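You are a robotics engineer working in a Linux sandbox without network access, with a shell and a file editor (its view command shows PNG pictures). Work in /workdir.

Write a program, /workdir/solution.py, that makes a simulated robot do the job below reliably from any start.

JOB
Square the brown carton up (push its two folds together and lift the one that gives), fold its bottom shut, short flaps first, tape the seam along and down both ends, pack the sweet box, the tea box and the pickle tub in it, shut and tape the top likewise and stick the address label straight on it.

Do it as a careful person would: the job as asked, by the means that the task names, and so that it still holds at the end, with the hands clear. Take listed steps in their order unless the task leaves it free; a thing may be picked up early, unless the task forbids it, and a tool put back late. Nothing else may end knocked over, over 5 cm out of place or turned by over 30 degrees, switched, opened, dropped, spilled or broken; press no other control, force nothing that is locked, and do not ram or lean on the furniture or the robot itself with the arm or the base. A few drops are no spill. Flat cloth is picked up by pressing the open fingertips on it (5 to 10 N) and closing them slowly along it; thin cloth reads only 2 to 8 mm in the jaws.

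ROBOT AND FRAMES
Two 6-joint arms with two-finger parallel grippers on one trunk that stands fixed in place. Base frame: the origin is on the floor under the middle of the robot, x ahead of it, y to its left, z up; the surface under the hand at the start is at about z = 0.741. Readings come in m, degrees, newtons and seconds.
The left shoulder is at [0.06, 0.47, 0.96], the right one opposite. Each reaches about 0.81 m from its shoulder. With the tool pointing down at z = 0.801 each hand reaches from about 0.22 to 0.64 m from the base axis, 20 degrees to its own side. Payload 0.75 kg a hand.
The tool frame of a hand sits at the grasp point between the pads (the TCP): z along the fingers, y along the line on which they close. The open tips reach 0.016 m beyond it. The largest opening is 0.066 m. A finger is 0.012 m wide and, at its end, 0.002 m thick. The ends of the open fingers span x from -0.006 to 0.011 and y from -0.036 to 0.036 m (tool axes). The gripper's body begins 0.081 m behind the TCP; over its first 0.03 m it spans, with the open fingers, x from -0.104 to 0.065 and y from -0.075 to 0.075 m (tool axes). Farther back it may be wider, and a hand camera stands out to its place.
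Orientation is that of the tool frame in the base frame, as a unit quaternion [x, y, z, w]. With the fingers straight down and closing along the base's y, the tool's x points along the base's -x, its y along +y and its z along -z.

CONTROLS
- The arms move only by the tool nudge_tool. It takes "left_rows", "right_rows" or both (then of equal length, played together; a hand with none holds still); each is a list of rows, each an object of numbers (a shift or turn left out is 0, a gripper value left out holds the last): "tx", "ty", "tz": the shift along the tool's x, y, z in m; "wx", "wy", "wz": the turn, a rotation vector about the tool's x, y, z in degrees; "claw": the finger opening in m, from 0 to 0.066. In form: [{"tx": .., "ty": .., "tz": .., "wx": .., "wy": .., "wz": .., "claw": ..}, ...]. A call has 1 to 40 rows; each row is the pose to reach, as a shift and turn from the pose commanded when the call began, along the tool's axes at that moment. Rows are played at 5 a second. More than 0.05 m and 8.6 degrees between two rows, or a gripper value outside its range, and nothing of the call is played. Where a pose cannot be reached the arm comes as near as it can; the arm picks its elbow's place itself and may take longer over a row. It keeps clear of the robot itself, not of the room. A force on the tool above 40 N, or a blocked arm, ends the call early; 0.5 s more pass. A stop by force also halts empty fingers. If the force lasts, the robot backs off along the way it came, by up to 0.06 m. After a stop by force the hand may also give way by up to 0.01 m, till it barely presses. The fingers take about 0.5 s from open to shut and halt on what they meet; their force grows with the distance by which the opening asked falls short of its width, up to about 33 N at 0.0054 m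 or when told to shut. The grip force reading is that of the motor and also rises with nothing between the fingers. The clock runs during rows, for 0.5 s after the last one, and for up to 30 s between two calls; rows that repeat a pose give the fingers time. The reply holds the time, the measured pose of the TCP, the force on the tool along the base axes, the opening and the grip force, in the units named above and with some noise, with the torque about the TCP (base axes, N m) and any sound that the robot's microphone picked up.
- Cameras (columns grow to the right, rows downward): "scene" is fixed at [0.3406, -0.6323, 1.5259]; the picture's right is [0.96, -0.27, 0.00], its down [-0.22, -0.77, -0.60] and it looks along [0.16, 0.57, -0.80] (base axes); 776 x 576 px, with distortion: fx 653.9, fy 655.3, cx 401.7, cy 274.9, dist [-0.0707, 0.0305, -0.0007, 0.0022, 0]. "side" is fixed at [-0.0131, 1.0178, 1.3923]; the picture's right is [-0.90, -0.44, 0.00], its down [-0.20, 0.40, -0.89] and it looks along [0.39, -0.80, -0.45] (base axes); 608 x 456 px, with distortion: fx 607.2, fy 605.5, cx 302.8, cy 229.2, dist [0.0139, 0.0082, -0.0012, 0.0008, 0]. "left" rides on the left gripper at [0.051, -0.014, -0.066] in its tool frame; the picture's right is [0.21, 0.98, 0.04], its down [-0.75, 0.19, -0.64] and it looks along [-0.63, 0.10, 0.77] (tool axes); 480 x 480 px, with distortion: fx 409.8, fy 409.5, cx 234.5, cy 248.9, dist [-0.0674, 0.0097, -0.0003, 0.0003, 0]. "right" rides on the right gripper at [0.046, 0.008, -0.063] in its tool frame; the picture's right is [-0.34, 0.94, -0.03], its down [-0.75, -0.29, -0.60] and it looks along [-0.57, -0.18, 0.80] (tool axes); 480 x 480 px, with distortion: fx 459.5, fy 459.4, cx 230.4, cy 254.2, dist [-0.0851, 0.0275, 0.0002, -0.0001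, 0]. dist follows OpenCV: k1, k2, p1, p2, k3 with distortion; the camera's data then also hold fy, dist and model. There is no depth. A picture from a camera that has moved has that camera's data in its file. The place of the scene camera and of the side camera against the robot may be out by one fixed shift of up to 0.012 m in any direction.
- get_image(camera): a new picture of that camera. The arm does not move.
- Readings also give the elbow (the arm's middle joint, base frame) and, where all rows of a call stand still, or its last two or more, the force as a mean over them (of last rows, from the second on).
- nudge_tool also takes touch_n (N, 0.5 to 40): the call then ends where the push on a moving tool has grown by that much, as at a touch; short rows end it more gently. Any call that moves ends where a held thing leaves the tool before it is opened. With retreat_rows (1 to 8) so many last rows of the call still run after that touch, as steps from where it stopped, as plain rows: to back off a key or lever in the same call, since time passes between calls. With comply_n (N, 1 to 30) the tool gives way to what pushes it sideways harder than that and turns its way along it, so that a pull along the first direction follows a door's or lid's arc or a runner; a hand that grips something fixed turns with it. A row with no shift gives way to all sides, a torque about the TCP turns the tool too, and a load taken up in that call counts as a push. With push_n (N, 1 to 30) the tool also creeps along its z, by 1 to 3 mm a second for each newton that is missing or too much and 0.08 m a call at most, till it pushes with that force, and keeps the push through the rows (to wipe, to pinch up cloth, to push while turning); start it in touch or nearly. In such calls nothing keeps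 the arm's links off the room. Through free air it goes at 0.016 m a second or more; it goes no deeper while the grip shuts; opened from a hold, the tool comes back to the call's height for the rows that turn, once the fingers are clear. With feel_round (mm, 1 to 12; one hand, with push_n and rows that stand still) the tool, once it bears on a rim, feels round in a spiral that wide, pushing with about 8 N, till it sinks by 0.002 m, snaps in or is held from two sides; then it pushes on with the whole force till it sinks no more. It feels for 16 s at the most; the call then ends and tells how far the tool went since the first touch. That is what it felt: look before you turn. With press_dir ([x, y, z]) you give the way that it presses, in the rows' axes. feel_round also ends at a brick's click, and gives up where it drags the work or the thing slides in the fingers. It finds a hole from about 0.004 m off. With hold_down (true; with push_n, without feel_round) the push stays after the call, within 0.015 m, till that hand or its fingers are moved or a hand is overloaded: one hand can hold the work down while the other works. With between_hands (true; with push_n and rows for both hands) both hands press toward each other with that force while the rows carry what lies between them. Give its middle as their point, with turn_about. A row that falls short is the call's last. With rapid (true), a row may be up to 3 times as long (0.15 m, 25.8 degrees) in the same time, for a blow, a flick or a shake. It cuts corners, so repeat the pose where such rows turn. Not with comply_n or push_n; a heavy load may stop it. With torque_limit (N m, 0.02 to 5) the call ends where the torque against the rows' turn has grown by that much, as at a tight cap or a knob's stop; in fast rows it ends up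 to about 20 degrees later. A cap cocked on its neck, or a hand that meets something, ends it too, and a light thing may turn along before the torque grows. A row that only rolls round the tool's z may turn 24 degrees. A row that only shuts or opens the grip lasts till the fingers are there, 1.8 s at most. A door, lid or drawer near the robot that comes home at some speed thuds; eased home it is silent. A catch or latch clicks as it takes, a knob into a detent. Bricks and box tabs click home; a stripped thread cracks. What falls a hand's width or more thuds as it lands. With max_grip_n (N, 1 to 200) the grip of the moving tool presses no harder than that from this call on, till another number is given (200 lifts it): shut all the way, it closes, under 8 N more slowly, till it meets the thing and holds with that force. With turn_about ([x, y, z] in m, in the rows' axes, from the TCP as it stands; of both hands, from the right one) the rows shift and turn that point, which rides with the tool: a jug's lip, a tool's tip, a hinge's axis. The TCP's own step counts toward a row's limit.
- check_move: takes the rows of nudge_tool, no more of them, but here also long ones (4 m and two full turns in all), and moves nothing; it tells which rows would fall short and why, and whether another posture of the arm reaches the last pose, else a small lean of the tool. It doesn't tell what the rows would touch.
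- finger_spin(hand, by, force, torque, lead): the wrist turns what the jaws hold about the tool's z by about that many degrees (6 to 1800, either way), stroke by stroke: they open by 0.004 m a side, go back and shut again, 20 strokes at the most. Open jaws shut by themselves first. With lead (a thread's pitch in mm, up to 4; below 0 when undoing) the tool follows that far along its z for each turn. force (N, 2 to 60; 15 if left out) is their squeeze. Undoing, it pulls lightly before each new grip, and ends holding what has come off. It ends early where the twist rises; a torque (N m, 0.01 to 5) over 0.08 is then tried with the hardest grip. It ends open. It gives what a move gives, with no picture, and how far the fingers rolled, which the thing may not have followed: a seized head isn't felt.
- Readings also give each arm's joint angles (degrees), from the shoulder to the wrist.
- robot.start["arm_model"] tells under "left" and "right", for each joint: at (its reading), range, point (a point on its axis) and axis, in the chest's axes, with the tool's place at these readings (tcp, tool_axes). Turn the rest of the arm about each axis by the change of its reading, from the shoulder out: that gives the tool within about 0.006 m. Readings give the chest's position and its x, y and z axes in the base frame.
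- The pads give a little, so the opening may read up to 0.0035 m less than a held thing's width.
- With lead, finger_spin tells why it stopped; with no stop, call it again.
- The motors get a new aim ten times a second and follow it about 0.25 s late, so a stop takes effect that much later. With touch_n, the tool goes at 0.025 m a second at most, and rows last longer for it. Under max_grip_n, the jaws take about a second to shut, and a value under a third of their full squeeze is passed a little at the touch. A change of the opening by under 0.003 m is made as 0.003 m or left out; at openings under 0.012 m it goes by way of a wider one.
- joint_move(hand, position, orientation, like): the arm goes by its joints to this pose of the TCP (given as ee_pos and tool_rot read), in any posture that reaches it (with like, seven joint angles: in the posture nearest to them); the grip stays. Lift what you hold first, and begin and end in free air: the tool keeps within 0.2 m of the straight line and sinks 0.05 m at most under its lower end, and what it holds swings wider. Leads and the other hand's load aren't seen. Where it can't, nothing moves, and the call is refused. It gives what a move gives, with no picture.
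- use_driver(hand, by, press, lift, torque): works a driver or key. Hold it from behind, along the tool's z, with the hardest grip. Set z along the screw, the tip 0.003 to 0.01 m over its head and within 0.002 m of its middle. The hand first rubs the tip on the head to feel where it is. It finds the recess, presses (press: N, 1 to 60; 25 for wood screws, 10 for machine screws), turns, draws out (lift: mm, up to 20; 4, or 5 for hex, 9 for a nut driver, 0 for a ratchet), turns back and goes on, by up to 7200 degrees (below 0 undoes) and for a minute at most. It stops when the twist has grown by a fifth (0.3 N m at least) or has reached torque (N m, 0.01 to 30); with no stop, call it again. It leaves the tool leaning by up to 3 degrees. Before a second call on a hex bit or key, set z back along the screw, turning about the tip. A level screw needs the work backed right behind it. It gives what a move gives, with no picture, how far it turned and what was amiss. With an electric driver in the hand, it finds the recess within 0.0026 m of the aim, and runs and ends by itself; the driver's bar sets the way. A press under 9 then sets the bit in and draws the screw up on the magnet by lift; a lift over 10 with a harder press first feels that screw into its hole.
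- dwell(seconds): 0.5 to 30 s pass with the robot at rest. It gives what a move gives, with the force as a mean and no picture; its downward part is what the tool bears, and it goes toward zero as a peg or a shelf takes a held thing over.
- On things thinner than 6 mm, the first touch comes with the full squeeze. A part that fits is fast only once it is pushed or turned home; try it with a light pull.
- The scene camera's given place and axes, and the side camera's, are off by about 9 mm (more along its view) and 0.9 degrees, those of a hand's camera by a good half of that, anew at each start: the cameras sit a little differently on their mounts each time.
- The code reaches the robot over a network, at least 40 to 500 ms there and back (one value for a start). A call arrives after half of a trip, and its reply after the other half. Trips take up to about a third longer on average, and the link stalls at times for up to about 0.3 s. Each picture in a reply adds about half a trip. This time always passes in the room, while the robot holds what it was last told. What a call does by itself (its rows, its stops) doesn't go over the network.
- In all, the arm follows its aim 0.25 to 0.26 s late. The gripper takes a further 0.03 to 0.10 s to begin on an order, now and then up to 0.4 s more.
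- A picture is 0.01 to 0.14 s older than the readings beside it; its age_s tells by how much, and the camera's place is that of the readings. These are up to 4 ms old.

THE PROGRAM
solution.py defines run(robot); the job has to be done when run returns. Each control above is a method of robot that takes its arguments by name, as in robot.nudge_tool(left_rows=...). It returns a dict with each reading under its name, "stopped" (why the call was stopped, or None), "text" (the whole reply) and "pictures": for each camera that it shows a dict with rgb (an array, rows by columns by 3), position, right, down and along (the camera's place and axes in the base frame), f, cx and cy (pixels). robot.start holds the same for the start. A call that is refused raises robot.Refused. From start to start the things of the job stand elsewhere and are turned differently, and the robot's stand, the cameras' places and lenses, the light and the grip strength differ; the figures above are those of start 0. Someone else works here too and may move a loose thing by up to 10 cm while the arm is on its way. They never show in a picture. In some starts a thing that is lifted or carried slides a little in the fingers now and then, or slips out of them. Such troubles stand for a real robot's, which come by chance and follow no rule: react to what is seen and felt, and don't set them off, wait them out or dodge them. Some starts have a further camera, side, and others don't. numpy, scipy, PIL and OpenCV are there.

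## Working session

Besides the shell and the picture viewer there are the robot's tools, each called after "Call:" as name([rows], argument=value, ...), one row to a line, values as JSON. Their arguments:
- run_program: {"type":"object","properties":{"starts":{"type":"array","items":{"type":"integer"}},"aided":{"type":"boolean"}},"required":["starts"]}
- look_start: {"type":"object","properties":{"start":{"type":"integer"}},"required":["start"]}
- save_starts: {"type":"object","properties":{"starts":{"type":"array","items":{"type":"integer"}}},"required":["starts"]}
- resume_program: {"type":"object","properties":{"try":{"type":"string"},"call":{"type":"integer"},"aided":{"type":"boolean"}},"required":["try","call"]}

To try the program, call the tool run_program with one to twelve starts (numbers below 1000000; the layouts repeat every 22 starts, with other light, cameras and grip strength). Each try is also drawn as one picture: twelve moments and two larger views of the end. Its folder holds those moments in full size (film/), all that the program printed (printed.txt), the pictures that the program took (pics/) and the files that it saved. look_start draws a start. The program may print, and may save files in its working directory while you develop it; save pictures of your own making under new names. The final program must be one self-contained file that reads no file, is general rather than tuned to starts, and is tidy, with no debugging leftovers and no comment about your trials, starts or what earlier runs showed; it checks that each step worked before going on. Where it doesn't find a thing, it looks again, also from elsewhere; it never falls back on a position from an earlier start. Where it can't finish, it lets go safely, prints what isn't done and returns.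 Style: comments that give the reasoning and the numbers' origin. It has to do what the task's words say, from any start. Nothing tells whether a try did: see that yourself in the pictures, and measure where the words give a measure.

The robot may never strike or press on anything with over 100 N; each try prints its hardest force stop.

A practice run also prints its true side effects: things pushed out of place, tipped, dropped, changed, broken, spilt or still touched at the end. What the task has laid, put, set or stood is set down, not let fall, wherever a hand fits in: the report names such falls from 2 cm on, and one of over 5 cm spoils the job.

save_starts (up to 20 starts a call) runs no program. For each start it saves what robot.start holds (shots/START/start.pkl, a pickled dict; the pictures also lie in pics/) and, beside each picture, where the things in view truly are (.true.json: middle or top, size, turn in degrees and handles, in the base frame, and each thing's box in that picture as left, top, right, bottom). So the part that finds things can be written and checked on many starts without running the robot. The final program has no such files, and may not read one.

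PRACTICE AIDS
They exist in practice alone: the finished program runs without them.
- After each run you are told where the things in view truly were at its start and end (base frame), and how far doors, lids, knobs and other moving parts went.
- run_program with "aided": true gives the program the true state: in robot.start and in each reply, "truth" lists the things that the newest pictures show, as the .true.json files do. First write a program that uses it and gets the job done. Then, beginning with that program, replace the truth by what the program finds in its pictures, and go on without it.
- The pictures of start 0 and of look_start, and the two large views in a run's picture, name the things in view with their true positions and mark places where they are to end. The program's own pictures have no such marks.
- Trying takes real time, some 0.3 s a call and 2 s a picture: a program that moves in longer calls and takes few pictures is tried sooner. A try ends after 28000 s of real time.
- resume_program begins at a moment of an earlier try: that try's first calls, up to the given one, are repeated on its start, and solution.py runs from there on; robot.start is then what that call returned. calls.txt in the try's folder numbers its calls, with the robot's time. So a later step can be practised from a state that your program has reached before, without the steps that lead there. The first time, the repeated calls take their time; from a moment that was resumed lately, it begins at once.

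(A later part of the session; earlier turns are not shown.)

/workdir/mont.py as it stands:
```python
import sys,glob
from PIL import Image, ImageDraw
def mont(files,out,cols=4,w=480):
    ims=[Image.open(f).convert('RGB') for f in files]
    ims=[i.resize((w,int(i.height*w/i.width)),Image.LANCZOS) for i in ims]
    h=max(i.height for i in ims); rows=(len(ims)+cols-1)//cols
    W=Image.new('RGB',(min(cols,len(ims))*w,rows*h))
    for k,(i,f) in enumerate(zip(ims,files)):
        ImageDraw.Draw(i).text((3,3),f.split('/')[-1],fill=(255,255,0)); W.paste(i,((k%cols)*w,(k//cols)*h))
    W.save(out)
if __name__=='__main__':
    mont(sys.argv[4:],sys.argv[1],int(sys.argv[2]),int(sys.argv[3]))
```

```bash
cd /workdir && cat src/dbg.py src/cal0.py exp/base.py mk.sh mock.py last.sh dev.py
```

```text
# ---- development only
import pickle, os, time, copy
LOG=open('log.txt','w')
def say(*a): print(*a,file=LOG); LOG.flush()
def I(v): return str(np.round(v).astype(int).tolist()).replace(' ','')
CAL0={'left':[-0.09,0.02,0.19,0.56,0.13,-2.86,-8.57,0.21,6.25,-0.09,0.04,0.03,2.84,0.75,2.34,-0.08,0.21,0.06],
'right':[0.28,-0.13,0.06,-2.52,-0.42,4.32,5.52,-3.94,-2.94,0.1,-0.03,0.05,-1.08,3.73,2.43,0.1,0.57,0.19]}
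def cal0(h):
    z=np.array(CAL0[h]); return np.r_[np.radians(z[:6]),z[12:15]/1e3-[0,0,.001],np.radians(z[15:18]),z[6:9]/1e3,np.radians(z[9:12])]
class Spy:
    def __init__(s,robot,n=0,truth=None):
        s.r=robot; s.start=robot.start; s.Refused=robot.Refused; s.n=n; s.log=[]; s.T=dict(truth or {}); s.now={}; s.body=None; s.eat(robot.start,'start',{})
    def eat(s,r,kind,kw):
        s.now={t['name']:t for t in r.get('truth') or []}; s.T.update(s.now)
        if kind=='get_image':
            os.makedirs('p',exist_ok=True)
            for c,p in r['pictures'].items(): cv2.imwrite(f'p/{s.n:03d}_{c}.png',p['rgb'][...,::-1])
        elif kind!='start':
            extra=[l for l in r['text'].split('\n') if not l.startswith(('time:','left_','right_','chest')) and not any(k in l for k in('allow a turn','stops so far'))]
            if extra: say('TEXT',s.n,extra)
        s.log.append(dict(n=s.n,kind=kind,kw=kw,reply=r,errors=[a.errors.copy() for a in s.body.arms] if s.body else None))
    def __getattr__(s,name):
        if name.startswith('__'): raise AttributeError(name)
        def call(**kw):
            try: r=getattr(s.r,name)(**kw)
            except s.Refused as e:
                say('REFUSED',name,str(e)[:200]); raise
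            s.n+=1; s.eat(r,name,kw); return r
        return call
    def carton(s,tag=''):
        c=s.T['brown carton']; g=lambda n:(lambda v:'?' if v is None else round(v))(s.now.get('brown carton '+n,{}).get('now'))
        say(f"{tag} #{s.n} C{I(np.array(c['centre'])*1e3)} yaw {c.get('yaw')} tilt {c.get('tilt')} wall {s.wall()} botLRFB {[g(n+' bottom flap') for n in('left','right','front','back')]} top {[g(n+' top flap') for n in('left','right','front','back')]}".replace("'","").replace(', ',','))
    def wall(s):
        for n,f in(('left',1),('right',1),('back',-1)):
            if f'brown carton {n} wall' in s.now: return round(90+f*(s.now[f'brown carton {n} wall']['now']-90),1)
def show(tag,*arms):
    for a in arms: say(f"{tag} #{SPY.n} {a.hand[0]} e={I((a.pose.p-a.aim.p)*1e3)} er={I(np.degrees(to_vec(a.pose.R@a.aim.R.T)))} F={I(a.force)} w={a.width}")
def checkpoint(job,name):
    b=getattr(job,'body',job); r=b.robot; b.robot=None
    pickle.dump((SPY.n,SPY.T,job),open(f'ck_{name}.pkl','wb')); b.robot=r; say(f'== CK {name} #{SPY.n} t={b.reply["time"]}')
def begin(robot,make):
    global SPY
    import sys,types
    m=sys.modules.get(Pose.__module__) or sys.modules.setdefault(Pose.__module__,types.ModuleType(Pose.__module__))
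    for k,v in list(globals().items()):
        if isinstance(v,type) and v.__module__==Pose.__module__: setattr(m,k,v)
    if robot.start.get('time')==0:
        SPY=Spy(robot); job=make(SPY)
    else:
        n,T,job=unp('/workdir/resume.pkl'); SPY=Spy(robot,n,T); getattr(job,'body',job).robot=SPY
    SPY.body=getattr(job,'body',job)
    return job
def tbox(t,grow=0):
    h=np.array(t['size'])/2+grow; return [Box(placed(t['centre'],t['yaw']),*zip(-h,h))]
def world0(b):
    for a in b.arms: a.errors=cal0(a.hand); a.take_stock()
    b.things={n:tbox(SPY.T[n]) for n in('sweet box','tea box','pickle tub')}
    b.things['table']=[Box(Pose(),(.15,1.2),(-1,1),(.6,.741))]
    b.things['feeder']=[Box(placed((.62,.147,.741),-93),(-.06,.06),(-.075,.07),(0,.076))]
    b.things['leaflet']=[Box(placed((.83,-.214,.741),-93),(-.21,.21),(-.1,.1),(0,.265))]
    b.things['gun']=[x.moved(placed((.468,-.494,.770),21)) for x in GUN_BOXES]
GUN_BOXES=[Box(Pose(),(-.153,-.02),(-.027,-.007),(-.017,.017)),*[Box(placed((.036,.01,0),y),(-.053,.053),(-.021,.021),(-.029,.026)) for y in(0,45,90,135)],Box(Pose(),(.09,.153),(-.062,.02),(-.029,.029))]
def run(robot):
    global JOB
    t0=time.time(); JOB=job=begin(robot,MAKE)
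    try: main(job)
    except Exception:
        import traceback; say(traceback.format_exc()[-900:])
    finally:
        pickle.dump(SPY.log,open('log.pkl','wb')); say('real',round(time.time()-t0))
MAKE=Body
def true_carton(b,look=True):
    if look: b.robot.get_image(camera='scene')
    T={n[13:]:t for n,t in SPY.now.items() if n.startswith('brown carton')}; N=('front','right','back','left')
    c=Carton(Pose(),SPY.wall()); A=[];B=[]
    for k,n in enumerate(N):
        t=T.get(n+' wall' if k else '')
        if t: A.append(c.wall(k).p); B.append(t['centre'])
        for e,en in((-1,'bottom'),(1,'top')):
            t=T.get(f'{n} {en} flap'); c.flaps[k,e]=SPY.T.get(f'brown carton {n} {en} flap',{'now':0})['now']
            if t: A.append(c.flap_box(k,e).pose.p); B.append(t['centre'])
    A,B=np.array(A),np.array(B); R=Rotation.align_vectors(B-B.mean(0),A-A.mean(0))[0].as_matrix()
    c.pose=Pose(B.mean(0)-R@A.mean(0),R); err=abs(c.pose@A-B).max()
    if err>.002: say('model err',err)
    b.things['carton']=c.boxes(); b.c=c
    return c
class Unp(pickle.Unpickler):
    def find_class(s,m,n): return globals()[n] if m in('<run_path>','__main__','builtins') and n in globals() else super().find_class(m,n)
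def unp(f): return Unp(open(f,'rb')).load()
_choose=Body.choose
def choose_why(self,arm,options,opening,solids,finger_solids=None,load=None,**k):
    try: return _choose(self,arm,options,opening,solids,finger_solids,load,**k)
    except Failed:
        if not QUIET: why(arm,options,opening,solids,finger_solids,load)
        raise
QUIET=False
def why(arm,options,opening,solids,finger_solids=None,load=None):
    out=[]
    for j,o in enumerate(options):
        poses=between(o[1],.04,12.)
        for f in(0,1):
            path=arm.follow(poses,f)
            if path is None:
                n=next(n for n in range(len(poses)) if arm.follow(poses[max(n-1,0):n+1],f) is None); q=arm.solve(poses[n],f)
                out.append((-1+n/len(poses)*.5,f'opt{j} f{f} reach {n}/{len(poses)} p={I(poses[n].p*1e3)} q={None if q is None else I(np.degrees(q))}'))
            else:
                g=[arm.clearance(q,opening,solids,finger_solids,load) for q in path]; n=int(np.argmin(g)); d=solids.distance(poses[n]@BODY_POINTS)
                out.append((min(g),f'opt{j} f{f} gap {min(g):.3f} at {n}/{len(poses)} p={I(poses[n].p*1e3)} body {d.min():.3f} {I(BODY_POINTS[d.argmin()]*1e3)} at {I(poses[n]@BODY_POINTS[d.argmin()]*1e3)}'))
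    for _,t in sorted(out)[::-1][:4]: say('WHY',arm.hand,t)
Body.choose=choose_why
def row(tag,*arms):
    c=SPY.T['brown carton']; g=lambda n:(lambda v:'?' if v is None else round(v))(SPY.now.get('brown carton '+n,{}).get('now'))
    say(f"{tag} #{SPY.n} "+' '.join(f"{a.hand[0]} e{I((a.pose.p-a.aim.p)*1e3)} F{I(a.force)}" for a in arms)+f" C{I(np.array(c['centre'])*1e3)} y{c.get('yaw'):.0f} t{c.get('tilt')} w{SPY.wall()} {[g(n+f' {END} flap') for n in('left','right','front','back')]}".replace("'","").replace(', ',','))
END='bottom'
_note=Body.note
JOB=None
def note_ck(self,reply):
    ok=_note(self,reply)
    if JOB is not None and 'mock' not in os.getcwd():
        os.makedirs('ck',exist_ok=True); r=self.robot; self.robot=None; pickle.dump((SPY.n,SPY.T,JOB),open(f'ck/{SPY.n}.pkl','wb')); self.robot=r
    return ok
Body.note=note_ck
CAL={'left':[-0.09,0.02,0.19,0.56,0.13,-2.86,-8.57,0.21,6.25,-0.09,0.04,0.03,2.84,0.75,2.34,-0.08,0.21,0.06],
'right':[0.28,-0.13,0.06,-2.52,-0.42,4.32,5.52,-3.94,-2.94,0.1,-0.03,0.05,-1.08,3.73,2.43,0.1,0.57,0.19]}
Z0=.741
def tilt(d,deg,cam=-1):
    """tool along d, deg below level; cam=-1: camera underneath"""
    a=np.radians(deg); d=unit(d); return frame_zx(d*np.cos(a)-UP*np.sin(a),cam*(d*np.sin(a)+UP*np.cos(a)))
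def tip(p,R,w=None,off=(0,0,.016)):
    return (np.array(p)-R@off,R) if w is None else (np.array(p)-R@off,R,w)
def cframe(b):
    c=b.truth['brown carton']; A=Rz(np.radians(c['yaw'])); o=np.r_[c['centre'][:2],Z0]
    return (lambda x,y,z:o+A@[x,y,z]),A[:,0],A[:,1]
def wall(b):
    T={t['name']:t for t in b.log[-1]['truth']}
    for n in('left','right'):
        if f'brown carton {n} wall' in T: return T[f'brown carton {n} wall']['now']
    return 180-T['brown carton back wall']['now']
def standing(mid,yaw,corner,Z,end=BOTTOM,h=.1255):
    a=heading(yaw); c=Carton(Pose(R=np.column_stack([a,end*UP,np.cross(a,end*UP)])),corner)
    c.pose=c.pose.shifted(np.r_[mid[:2],Z+h]-c.middle); return c
def lid_of(c):
    x=unit(level(c.wall(FRONT).R[:,0]))
    if x@heading(-45)<0: x=-x
    return placed(c.middle+UP*CREASE[FRONT],azimuth(x))
def on_flap(lid,side,f,rho,along=0.):
    """side: level unit vector (lid axes) from the middle to the flap's wall"""
    short=abs(side[0])>.5
    h=side*((LENGTH if short else WIDTH)+BOARD)/2-UP*BOARD*short+(EY if short else EX)*along
    return lid@(h+rho*(cosd(f)*UP-sind(f)*side)+BOARD/2*(cosd(f)*side+sind(f)*UP)), -lid.R@(cosd(f)*side+sind(f)*UP)

FS=np.arange(0,91,10.)
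def flap_force(lid,side,f,rho,creased=False):
    torque=(.3+.1*f/90)*(1 if abs(side[0])>.5 else 1.42)*(np.clip((f-38)/52,0,1) if creased else min(1,f/10))
    return torque/rho*on_flap(lid,side,f,0)[1]

ROLLER=np.array([.140,-.049,0]); GRIP=Pose([-.036,-.017,0],pointing(EX,46,0))
def gun_at(lid,x,z,e):
    s=-lid.R[:,0]; gx=-(s*cosd(e)+UP*sind(e)); R=axes_zx(-np.cross(s,UP),gx)
    return Pose(lid@[x,0,z]-R@ROLLER,R)
def true_gun(t,nominal):
    h=np.array([-.0937,-.018,0]); d=np.array(t['handles'][0])-t['centre']
    R=Rotation.align_vectors([unit(d),nominal.R[:,2]],[unit(h),UP],weights=[100,1])[0].as_matrix()
    return Pose(t['centre'],R)
def gun_state(b,lid):
    t=SPY.now.get('red tape gun'); N=b.right.pose@GRIP.inv()
    if not t or not t.get('handles'): return f"roller? {I(lid.inv()@(N@ROLLER)*1e3)}"
    G=true_gun(t,N); D=N.inv()@G; gx=lid.R.T@G.R[:,0]
    return f"slip {I(D.p*1e3)}{I(np.degrees(to_vec(D.R)))} roller {I(lid.inv()@(G@ROLLER)*1e3)} e{np.degrees(np.arctan2(-gx[2],gx[0])):.0f}"
def look_at(b,arm,target,dirs,dist=.25,name=None):
    """point the hand camera at target"""
    cam=Pose([.05,0,-.065],axes_zx(np.array([-.6,0,.8]),EY))
    opts=[]
    for k,(az,dip) in enumerate(dirs):
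        z=heading(az)*cosd(dip)-UP*sind(dip)
        for r in range(0,360,30):
            C=Pose(target-z*dist,axes_zx(z,heading(az-90))@rot(UP,r)); opts.append((k*.002+abs(wrap(r))*2e-5,[C@cam.inv()]))
    q,w=b.choose(arm,opts,arm.width,b.solids(arm),least=.015); b.go(arm,q[0]); b.wait(.5); b.robot.get_image(camera=arm.hand)
cat src/[a-z]_*.py src/dbg.py exp/$1.py > solution.py
if [ -n "$2" ]; then if [ -f runs/$2*/ck/$3.pkl ]; then cp runs/$2*/ck/$3.pkl resume.pkl; else cp runs/$2*/ck_$3.pkl resume.pkl && grep "CK $3 " runs/$2*/log.txt; fi; fi
python3 -m py_compile solution.py
"""kinematic dry run of solution.py: python3 mock.py [start]  (uses resume.pkl if arg is r)"""
import sys,os,pickle,json,glob,numpy as np
src=open('/workdir/solution.py').read(); os.makedirs('/tmp/mock',exist_ok=True); os.chdir('/tmp/mock'); exec(compile(src,'solution.py','exec'))
arg=sys.argv[1] if len(sys.argv)>1 else '0'
class Mock:
    class Refused(Exception): pass
    def __init__(s):
        if arg=='r':
            n,T,job=unp('/workdir/resume.pkl'); s.start=dict(getattr(job,'body',job).reply); s.T=list(T.values())
        else:
            s.start=pickle.load(open(f'/workdir/shots/{arg}/start.pkl','rb')); T={}
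            for f in glob.glob(f'/workdir/shots/{arg}/pics/*.true.json'):
                for t in json.load(open(f))['things']: T[t['name']]=t
            s.T=s.start['truth']=list(T.values())
        s.q={h:np.radians(np.delete(s.start[h+'_joint angles'],2)) for h in SIDE}; s.w={h:s.start[h+'_width'] for h in SIDE}; s.t=1
    def reply(s):
        r=dict(time=round(s.t,1),stopped=None,text='time:',truth=s.T,pictures={})
        for h in SIDE:
            q=s.q[h]+SAG*gravity_torques(h,s.q[h])
            r.update({h+'_joint angles':np.insert(np.degrees(q),2,0),h+'_ee_pos':chain(h,q)[0].p,h+'_ft_force':[0,0,0],h+'_wrist_torque':[0,0,0],h+'_grip_force':0,h+'_width':s.w[h]})
        return r
    def nudge_tool(s,**k):
        for h in SIDE:
            o=last=chain(h,s.q[h])[0]
            for r in k.get(h+'_rows',[]):
                v=np.array([r[x] for x in ROW_KEYS]); p=o@Pose(v[:3],from_vec(np.radians(v[3:]))); s.w[h]=r.get('claw',s.w[h])
                assert norm(p.p-last.p)<.05 and p.angle_to(last)<8.6,('row too long',norm(p.p-last.p),p.angle_to(last)); last=p
                q=inverse(h,p,s.q[h][4]<0); s.q[h]=s.q[h] if q is None else q
        s.t+=.8+.2*len(k.get('left_rows') or k['right_rows']); return s.reply()
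    def joint_move(s,hand,position,orientation,like):
        s.q[hand]=inverse(hand,Pose(position,Rotation.from_quat(orientation).as_matrix()),like[5]<0); s.t+=2.5; return s.reply()
    def dwell(s,seconds): s.t+=seconds; return s.reply()
    def get_image(s,camera): return dict(pictures={},truth=s.T,stopped=None,text='')
run(Mock()); print(''.join([l for l in open('log.txt') if ' e=[' not in l and 'botLRFB' not in l][-14:]))
D=$(ls -d runs/* | tail -1); echo $D; cat $D/log.txt | cut -c1-${2:-220}
[ -n "$1" ] && python3 mont.py v/a.png $1 ${3:-500} $(ls $D/p/*.png | tail -${4:-6})
"""from dev import * : loads the sources into this namespace (offline analysis)"""
import sys,glob,os
_src=''.join(open(f).read() for f in sorted(glob.glob('/workdir/src/[a-z]_*.py'))+['/workdir/src/dbg.py','/workdir/exp/base.py'])
_cwd=os.getcwd(); os.makedirs('/tmp/mock',exist_ok=True); os.chdir('/tmp/mock'); exec(compile(_src,'src','exec')); os.chdir(_cwd)
def ck(run,n):
    return unp(glob.glob(f'/workdir/runs/{run}*/ck/{n}.pkl')[0])
def runlog(run): return pickle.load(open(glob.glob(f'/workdir/runs/{run}*/log.pkl')[0],'rb'))
say=print
import json
def truth(n):
    T={}
    for f in glob.glob(f'/workdir/shots/{n}/pics/*.true.json'):
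        for t in json.load(open(f))['things']: T[t['name']]=t
    return T
def shot(n): return pickle.load(open(f'/workdir/shots/{n}/start.pkl','rb'))
```

```bash
cd /workdir && cat exp/e31.py && cat runs/048_start0/log.txt | tail -30 && ls runs/048_start0 runs/048_start0/p
```

```text
def standing(mid,yaw,corner,Z,end=BOTTOM,h=.1255):
    a=heading(yaw); c=Carton(Pose(R=np.column_stack([a,end*UP,np.cross(a,end*UP)])),corner)
    c.pose=c.pose.shifted(np.r_[mid[:2],Z+h]-c.middle); return c
def lid_of(c):
    x=unit(level(c.wall(FRONT).R[:,0]))
    if x@heading(-45)<0: x=-x
    return placed(c.middle+UP*CREASE[FRONT],azimuth(x))
def on_flap(lid,side,f,rho,along=0.):
    """side: level unit vector (lid axes) from the middle to the flap's wall"""
    short=abs(side[0])>.5
    h=side*((LENGTH if short else WIDTH)+BOARD)/2-UP*BOARD*short+(EY if short else EX)*along
    return lid@(h+rho*(cosd(f)*UP-sind(f)*side)+BOARD/2*(cosd(f)*side+sind(f)*UP)), -lid.R@(cosd(f)*side+sind(f)*UP)

FS=np.arange(0,91,10.)
def flap_force(lid,side,f,rho,creased=False):
    torque=(.3+.1*f/90)*(1 if abs(side[0])>.5 else 1.42)*(np.clip((f-38)/52,0,1) if creased else min(1,f/10))
    return torque/rho*on_flap(lid,side,f,0)[1]

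ROLLER=np.array([.140,-.049,0]); GRIP=Pose([-.036,-.017,0],pointing(EX,46,0))
def gun_at(lid,x,z,e):
    s=-lid.R[:,0]; gx=-(s*cosd(e)+UP*sind(e)); R=axes_zx(-np.cross(s,UP),gx)
    return Pose(lid@[x,0,z]-R@ROLLER,R)
def true_gun(t,nominal):
    h=np.array([-.0937,-.018,0]); d=np.array(t['handles'][0])-t['centre']
    R=Rotation.align_vectors([unit(d),nominal.R[:,2]],[unit(h),UP],weights=[100,1])[0].as_matrix()
    return Pose(t['centre'],R)
def gun_state(b,lid):
    t=SPY.now.get('red tape gun'); N=b.right.pose@GRIP.inv()
    if not t or not t.get('handles'): return f"roller? {I(lid.inv()@(N@ROLLER)*1e3)}"
    G=true_gun(t,N); D=N.inv()@G; gx=lid.R.T@G.R[:,0]
    return f"slip {I(D.p*1e3)}{I(np.degrees(to_vec(D.R)))} roller {I(lid.inv()@(G@ROLLER)*1e3)} e{np.degrees(np.arctan2(-gx[2],gx[0])):.0f}"
def look_at(b,arm,target,dirs,dist=.25,name=None):
    """point the hand camera at target"""
    cam=Pose([.05,0,-.065],axes_zx(np.array([-.6,0,.8]),EY))
    opts=[]
    for k,(az,dip) in enumerate(dirs):
        z=heading(az)*cosd(dip)-UP*sind(dip)
        for r in range(0,360,30):
            C=Pose(target-z*dist,axes_zx(z,heading(az-90))@rot(UP,r)); opts.append((k*.002+abs(wrap(r))*2e-5,[C@cam.inv()]))
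    q,w=b.choose(arm,opts,arm.width,b.solids(arm),least=.015); b.go(arm,q[0]); b.wait(.5); b.robot.get_image(camera=arm.hand)

def lab(tag,arm):
    t=SPY.now.get('address label') or {}; say(tag,f'#{SPY.n}',I((arm.pose.p-arm.aim.p)*1e3),arm.width,{k:v for k,v in t.items() if k not in('name',)})
def main(b):
    L,R=b.arms; c=b.c; lid=lid_of(c); Z=.741
    look_at(b,R,np.array([.79,-.28,.83]),[(0,30),(10,30)],.22); b.park(R)
    F=placed((.605,.148,.816),-3)
    look_at(b,L,F@[-.03,0,0],[(-60,25),(-50,30)],.2)
    opts=[]
    for dip in(15,22,30):
      for roll in(90,-90):
        G=with_tip(np.array([-.057+.016,0,0]),pointing(EX,dip,roll)); P=F@G
        opts.append((dip*3e-4,[P.shifted(-F.R[:,0]*.03),P,P.shifted(-F.R[:,0]*.05+UP*.04)],G,dip,roll))
    b.grip(L,.024); q,w,G,dip,roll=b.choose(L,opts,.024,b.solids(L,without=['feeder'])); say(dip,roll); b.G=G
    b.go(L,q[0]); b.settle(L); b.move(L,w[1],step=.008); b.settle(L); b.robot.get_image(camera='left'); lab('at',L)
    b.grip(L,0); L.holding=True; lab('grip',L)
    b.move(L,w[2],step=.006); lab('pulled',L); b.robot.get_image(camera='side')
    b.move(L,w[2].shifted(UP*.06),step=.01); lab('up',L); b.robot.get_image(camera='side'); b.robot.get_image(camera='left')
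15 90
at #208 [-1,0,0] 0.0242 {'centre': [0.605, 0.148, 0.816], 'size': [0.076, 0.114, 0.0], 'yaw': -93.0, 'tilt': 0, 'foot_top_z': [0.816, 0.817]}
grip #209 [1,-1,4] 0.0001 {'centre': [0.606, 0.148, 0.821], 'size': [0.076, 0.114, 0.0], 'yaw': -93.0, 'tilt': 0, 'foot_top_z': [0.816, 0.825]}
pulled #210 [1,1,0] 0.0 {'centre': [0.552, 0.153, 0.838], 'size': [0.076, 0.114, 0.0], 'yaw': -93.0, 'tilt': 26, 'foot_top_z': [0.816, 0.86]}
up #212 [1,0,-3] 0.0 {'centre': [0.55, 0.152, 0.893], 'size': [0.076, 0.114, 0.0], 'yaw': -93.0, 'tilt': 30, 'foot_top_z': [0.868, 0.919]}
real 37
runs/048_start0:
calls.txt
ck
film
film.png
log.pkl
log.txt
p
pics
printed.txt
solution.py

runs/048_start0/p:
196_right.png
200_left.png
208_left.png
211_side.png
213_side.png
214_left.png
```

```bash
cd /workdir && python3 mont.py v/a.png 3 450 runs/048_start0/p/*.png; for e in 9 10 12 17; do echo "#### e$e"; cat exp/e$e.py; done
```

```text
#### e9
def main(b):
    world0(b); L,R=b.arms; Z=.741
    c=true_carton(b,False); a,u=c.pose.R[:,0],c.pose.R[:,1]
    p=with_tip(c.pose@[.07,0,.009],pointing(-a,90,0)); q,_=b.choose(R,[(0,[p.shifted(UP*.04),p])],OPEN,b.solids(),b.solids(without=('table','carton')))
    b.go(R,q[0]); p=p.shifted(-UP*.006); b.move(R,p); show('press',R); SPY.carton(); b.move(R,p.shifted(-a*.03).turned(UP,-4,p.p),step=.01); show('drag',R); SPY.carton(); b.move(R,R.aim.shifted(UP*.04))
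    c=true_carton(b,False); c.pose=c.pose.shifted(-a*.03*("mock" in os.getcwd())); a,u=unit(level(c.pose.R[:,0])),unit(level(c.pose.R[:,1]))
    corner=lambda roll:np.array([.010 if roll==0 else -.001,0,.0155])
    opts=[]
    for dip in(68,62,74):
        for roll in(0,180):
            p=with_tip(c.edge(0)-a*.004+UP*.001,pointing(a,dip,roll),corner(roll)); opts.append((abs(dip-68)*.0005,[p.shifted(UP*.04),p]))
    ql,pl=b.choose(L,opts,OPEN,b.solids(),b.solids(without=('table','carton')))
    opts=[]
    def arc(r,el,dip,roll): return with_tip(c.edge(0)-a*.004+a*r*cosd(el)+UP*(.004+r*sind(el)),pointing(-a,dip,roll),corner(roll))
    for dip,roll in((55,180),(60,180),(62,0),(68,0),(73,0)):
            p=arc(.372,0,dip,roll); opts.append((abs(dip-64)*.0005,[p.shifted(UP*.04),p,arc(.35,0,dip,roll),arc(.345,8,dip,roll),arc(.345,15,dip,roll)],dip,roll))
    qr,pr,dip,roll=b.choose(R,opts,OPEN,b.solids(),b.solids(without=('table','carton'))); say(dip,roll)
    b.go(R,qr[0]); b.go(L,ql[0]); show('go',L,R)
    b.move_both({L:[pl[1].shifted(UP*.008)],R:[pr[1].shifted(UP*.004)]}); b.settle(L,R); show('set',L,R)
    b.move_both({L:[pl[1].shifted(-UP*.006)],R:[pr[1]]}); show('down',L,R)
    def rel(): 
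        c=SPY.T['brown carton']; return I((R.pose@corner(roll)-c['centre'])@np.column_stack([a,u,UP])*1e3)
    b.move(R,pr[1].shifted(-a*.012),step=.006); show('touch '+rel(),R); SPY.carton()
    for dz in(0,.01,.02,.03,.04,.02):
        b.move(R,R.aim.shifted(UP*dz),step=.005,rest=4,push_n=16,press_dir=(unit(L.pose.p-R.pose.p)@R.order.R).tolist()); show(f'{dz} '+rel(),L,R); SPY.carton()
        if SPY.wall()<3 and (R.pose.p-R.aim.p)@a<-.03: break
    b.move(R,R.aim.shifted(a*.05),step=.01); b.move(R,R.aim.shifted(a*.02+UP*.05),rest=3); R.take_stock(); SPY.carton('released')
    b.move(L,L.aim.shifted(UP*.06-a*.01)); c=true_carton(b); b.park(L)
    checkpoint(b,'popped')
#### e10
TW=-35
def standing(mid,yaw,corner,Z,end=BOTTOM,h=.1255):
    a=heading(yaw); c=Carton(Pose(R=np.column_stack([a,end*UP,np.cross(a,end*UP)])),corner)
    c.pose=c.pose.shifted(np.r_[mid[:2],Z+h]-c.middle); return c
def main(b):
    L,R=b.arms; Z=.741; c=b.c; a,u=unit(level(c.pose.R[:,0])),unit(level(c.pose.R[:,1]))
    diag=lambda th:np.degrees(np.arctan2(WIDTH*sind(th),LENGTH+WIDTH*cosd(th)))
    S=lambda th:standing([.47,-.15+.05*min(1,(th-33)/60)],-80-diag(th),th,Z)
    opts=[]
    for roll in(90,-90):
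        g=Pose(c.flap(BACK,BOTTOM)@[0,.063,-.003],pointing(u,35,roll)@rot(EY,TW*np.sign(roll)))
        f=S(33).flap(BACK,BOTTOM); e=Pose(f@[0,.063,0],pointing(-f.R[:,2],90,roll)@rot(EY,TW*np.sign(roll))); say(e.R[:,2].round(2))
        way=[g.shifted(-u*.045),g]+[Pose(g.p+level(e.p-g.p)*t+UP*(e.p[2]+.02-g.p[2])*sind(90*t),g.toward(e,t).R) for t in(.2,.4,.6,.8,1)]+[e]
        G=f.inv()@e
        opts.append((0,way+[S(t).flap(BACK,BOTTOM)@G for t in(60,90,130,165)],way,G))
    q,_,way,G=b.choose(R,opts,.04,b.solids(without=['carton'])); say(I(np.degrees(q[0])),I(np.degrees(q[-1])))
    b.grip(R,.04); b.go(R,q[0]); b.move(R,way[1]); b.grip(R,0); show('grip',R); SPY.carton()
    b.move(R,way[2:-1],rest=4); SPY.carton('hang'); b.robot.get_image(camera='side'); b.move(R,way[-1].shifted(-UP*.002),step=.008); show('down',R); c=true_carton(b); SPY.carton()
    b.G=G; checkpoint(b,'stand')
    def pl(th,back=0,roll=0):
        c=S(th); d=unit(c.edge(2)-c.edge(0)); return with_tip(c.edge(0)+d*(min(.06,.033/np.tan(np.radians(th/2)))-.005-back),pointing(d,12,roll))
    q,_=b.choose(L,[(0,[pl(33,.08),pl(90),pl(160)])],OPEN,b.solids(without=['carton']),least=-.01)
    b.go(L,q[0]); cur=33
    for top in(90,110,130,150,165):
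        ths=np.linspace(cur,top,8); ok=b.move_both({L:[pl(t) for t in ths],R:[S(t).flap(BACK,BOTTOM)@G for t in ths]},step=.015); show(f'{top} th={SPY.wall()}',L)
        if top==150: b.robot.get_image(camera='scene')
        if not ok or SPY.wall()<top-20: break
        cur=top*.5; ths=np.linspace(top,cur,8); b.move_both({L:[pl(t,.02) for t in ths],R:[S(t).flap(BACK,BOTTOM)@G for t in ths]},step=.015); SPY.carton('rel')
        checkpoint(b,f'b{top}')
    b.robot.get_image(camera='scene')
#### e12
TW=-35
def standing(mid,yaw,corner,Z,end=BOTTOM,h=.1255):
    a=heading(yaw); c=Carton(Pose(R=np.column_stack([a,end*UP,np.cross(a,end*UP)])),corner)
    c.pose=c.pose.shifted(np.r_[mid[:2],Z+h]-c.middle); return c
def main(b):
    L,R=b.arms; Z=.741; c=b.c; a,u=unit(level(c.pose.R[:,0])),unit(level(c.pose.R[:,1]))
    diag=lambda th:np.degrees(np.arctan2(WIDTH*sind(th),LENGTH+WIDTH*cosd(th)))
    S=lambda th:standing([.47,-.15+.05*min(1,(th-33)/60)],-80-diag(th),th,Z+.006)
    G=b.G; L.holding=R.holding=False
    def pl(th,back=0,c=None):
        c=c or S(th); d=unit(level(c.edge(2)-c.edge(0))); return with_tip(c.wall(LEFT)@[.05,0,-.004-back],pointing(rot(UP,-15)@d,12,0))
    b.move(L,L.aim.back(.06)); b.grip(L,0); c=true_carton(b); p=pl(0,.015,c); b.move(L,[p.back(.04),p]); cur=50
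    for top in(115,130,150,168):
        ths=np.linspace(cur,top,8); ok=b.move_both({L:[pl(t) for t in ths],R:[S(t).flap(BACK,BOTTOM)@G for t in ths]},step=.015); show(f'{top} th={SPY.wall()}',L)
        if not ok or SPY.wall()<top-20: break
        cur=top*.5; ths=np.linspace(top,cur,8); b.move_both({L:[pl(t,.02) for t in ths],R:[S(t).flap(BACK,BOTTOM)@G for t in ths]},step=.015); SPY.carton('rel')
        checkpoint(b,f'b{top}')
    b.robot.get_image(camera='scene')
#### e17
def standing(mid,yaw,corner,Z,end=BOTTOM,h=.1255):
    a=heading(yaw); c=Carton(Pose(R=np.column_stack([a,end*UP,np.cross(a,end*UP)])),corner)
    c.pose=c.pose.shifted(np.r_[mid[:2],Z+h]-c.middle); return c
def lid_of(c):
    x=unit(level(c.wall(FRONT).R[:,0]))
    if x@heading(-45)<0: x=-x
    return placed(c.middle+UP*CREASE[FRONT],azimuth(x))
def on_flap(lid,side,f,rho,along=0.):
    """side: level unit vector (lid axes) from the middle to the flap's wall"""
    short=abs(side[0])>.5
    h=side*((LENGTH if short else WIDTH)+BOARD)/2-UP*BOARD*short+(EY if short else EX)*along
    return lid@(h+rho*(cosd(f)*UP-sind(f)*side)+BOARD/2*(cosd(f)*side+sind(f)*UP)), -lid.R@(cosd(f)*side+sind(f)*UP)
def shorts(b):
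    L,R=b.arms; c=true_carton(b); lid=lid_of(c); x,y=lid.R[:,0],lid.R[:,1]
    fs=np.arange(0,91,10.)
    Rr=pointing(y,76,0); tipr=TIP+EY*OPEN/2*np.sign(Rr[:,1]@x)
    pr=[with_tip(on_flap(lid,EX,f,np.interp(f,[0,80,90],[.06,.068,.07]),-.016)[0],Rr,tipr) for f in fs]
    Rl=pointing(x,32,0)
    pl=[with_tip(on_flap(lid,-EX,f,np.interp(f,[0,90],[.058,.052]),-.016)[0],Rl) for f in fs]
    qr,wr=b.choose(R,[(0,[pr[0].shifted(x*.025+UP*.05),pr[0].shifted(x*.025)]+pr)],OPEN,b.solids(without=['carton']))
    ql,wl=b.choose(L,[(0,[pl[0].shifted(-x*.06),pl[0].shifted(-x*.035)]+pl)],OPEN,b.solids(without=['carton']))
    b.grip(R,OPEN); b.grip(L,OPEN); b.go(R,qr[0]); b.go(L,ql[0]); b.move_both({L:[wl[1]],R:[wr[1]]}); b.settle(L,R); show('set',L,R)
    F=lambda f:min(1,f/40)*3.5
    pr=[R.pressing(p,F(f)*on_flap(lid,EX,f,0)[1],tipr) for p,f in zip(pr,fs)]
    pl=[L.pressing(p,F(f)*on_flap(lid,-EX,f,0)[1]) for p,f in zip(pl,fs)]
    for i,j in((0,1),(1,2),(2,3),(3,5),(5,7),(7,9)):
        b.move_both({L:pl[i:j],R:pr[i:j]},step=.008); show(f'{fs[j-1]}',L,R); SPY.carton()
        if abs(SPY.wall()-90)>20: raise Failed('sheared')
    b.move(L,L.pressing(wl[-1],-UP*10),step=.008); show('L flat',L); SPY.carton()
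    mid=with_tip(lid@[0,-.016,-.002],Rr)
    b.move(R,[mid.shifted(UP*.003),R.pressing(mid,-UP*14)],step=.005); show('R flat',R); SPY.carton()
    b.robot.get_image(camera='right'); b.robot.get_image(camera='scene')
    b.move(L,[wl[-1].shifted(UP*.02-x*.01),wl[-1].shifted(UP*.03-x*.09)]); SPY.carton('L off'); show('',R)
def longs(b):
    L,R=b.arms; c=true_carton(b); lid=lid_of(c); x,y=lid.R[:,0],lid.R[:,1]
    fs=np.arange(0,91,10.)
    pl=[with_tip(on_flap(lid,EY,f,np.interp(f,[0,90],[.052,.044]),-.08)[0],pointing(rot(UP,-25*cosd(f))@x,38,0)) for f in fs]
    b.move(L,[pl[0].shifted(y*.02-x*.06),pl[0].shifted(y*.02)],claw=0); b.settle(L)
    F=lambda f:min(1,f/40)*6.5
    ps=[L.pressing(p,F(f)*on_flap(lid,EY,f,0)[1]) for p,f in zip(pl,fs)]
    for i,j in((0,4),(4,7),(7,10)):
        b.move(L,ps[i:j],step=.008); show(f'{fs[j-1]}',L); SPY.carton()
    b.move(L,L.pressing(pl[-1],-UP*14)); b.robot.get_image(camera='scene')
    b.move(R,R.pose.back(.11)); SPY.carton('R off')
    c=true_carton(b); lid2=lid_of(c)
    pr=[with_tip(on_flap(lid2,-EY,f,.06,-.01)[0],pointing(y,62,0)) for f in fs]
    b.move(R,[pr[0].shifted(-y*.025+UP*.05),pr[0].shifted(-y*.02)],claw=0); b.settle(R)
    ps=[R.pressing(p,F(f)*.8*on_flap(lid2,-EY,f,0)[1]) for p,f in zip(pr,fs)]
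    for i,j in((0,4),(4,7),(7,10)):
        b.move(R,ps[i:j],step=.008); show(f'{fs[j-1]}',R); SPY.carton()
    b.move(R,R.pressing(pr[-1],-UP*12)); b.robot.get_image(camera='scene')
def main(b):
    L,R=b.arms; b.park(L); c=true_carton(b)
    sq=Carton(Pose(),90.); sq.pose=c.wall(BACK)@sq.wall(BACK).inv(); lid=placed(sq.middle+UP*CREASE[FRONT],azimuth(sq.pose.R[:,0])); x=lid.R[:,0]
    fs=np.arange(0,91,10.); opts=[]
    for dip,roll in((32,0),(32,180)):
        pl=[with_tip(on_flap(lid,-EX,f,np.interp(f,[0,90],[.058,.052]),.027)[0],pointing(x,dip,roll)) for f in fs]
        opts.append((0,[pl[0].shifted(-x*.06),pl[0].shifted(-x*.04)]+pl))
    q,w=b.choose(L,opts,OPEN,b.solids(L,without=['carton'])); b.grip(L,OPEN); b.go(L,q[0]); b.move(L,w[1]); b.settle(L)
    pl=[L.pressing(p,min(1,f/40)*3*on_flap(lid,-EX,f,0)[1]) for p,f in zip(w[2:],fs)]
    for i,j in((0,1),(1,2),(2,3),(3,5),(5,7),(7,10)):
        b.move(L,pl[i:j],step=.008); show(f'{fs[j-1]}',L); SPY.carton()
        if abs(SPY.wall()-90)>20: raise Failed('sheared')
    b.move(L,[w[-1].shifted(UP*.07-x*.07)]); SPY.carton('off'); b.park(L)
    b.grip(R,.03); b.move(R,R.aim.shifted(UP*.036).turned(b.c.pose.R[:,0],15,R.aim.p+UP*.02)); b.park(R); c=true_carton(b); SPY.carton()
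    goal=standing([.42,-.08],-27,c.corner,.741); M=goal.pose@c.pose.inv(); opts=[]
    f=c.flap(FRONT,BOTTOM)
    for roll in(90,-90):
        g=Pose(f@[0,.063,0],pointing(f.R[:,2],90,roll)); e=M@g
        opts.append((0,[g.back(.04),g,g.back(.012),e.back(.012),e,e.back(.04)]))
    q,w=b.choose(R,opts,.03,b.solids(without=['carton']))
    b.go(R,q[0]); b.move(R,w[1]); b.grip(R,0); b.move(R,w[2:5]); b.grip(R,.03); b.move(R,w[5]); SPY.carton()
    if 'mock' in os.getcwd():
        globals()['true_carton']=lambda b:(b.things.update(carton=goal.boxes()),goal)[1]
    checkpoint(b,'placed')
    shorts(b); checkpoint(b,'shorts'); longs(b); checkpoint(b,'longs')
```

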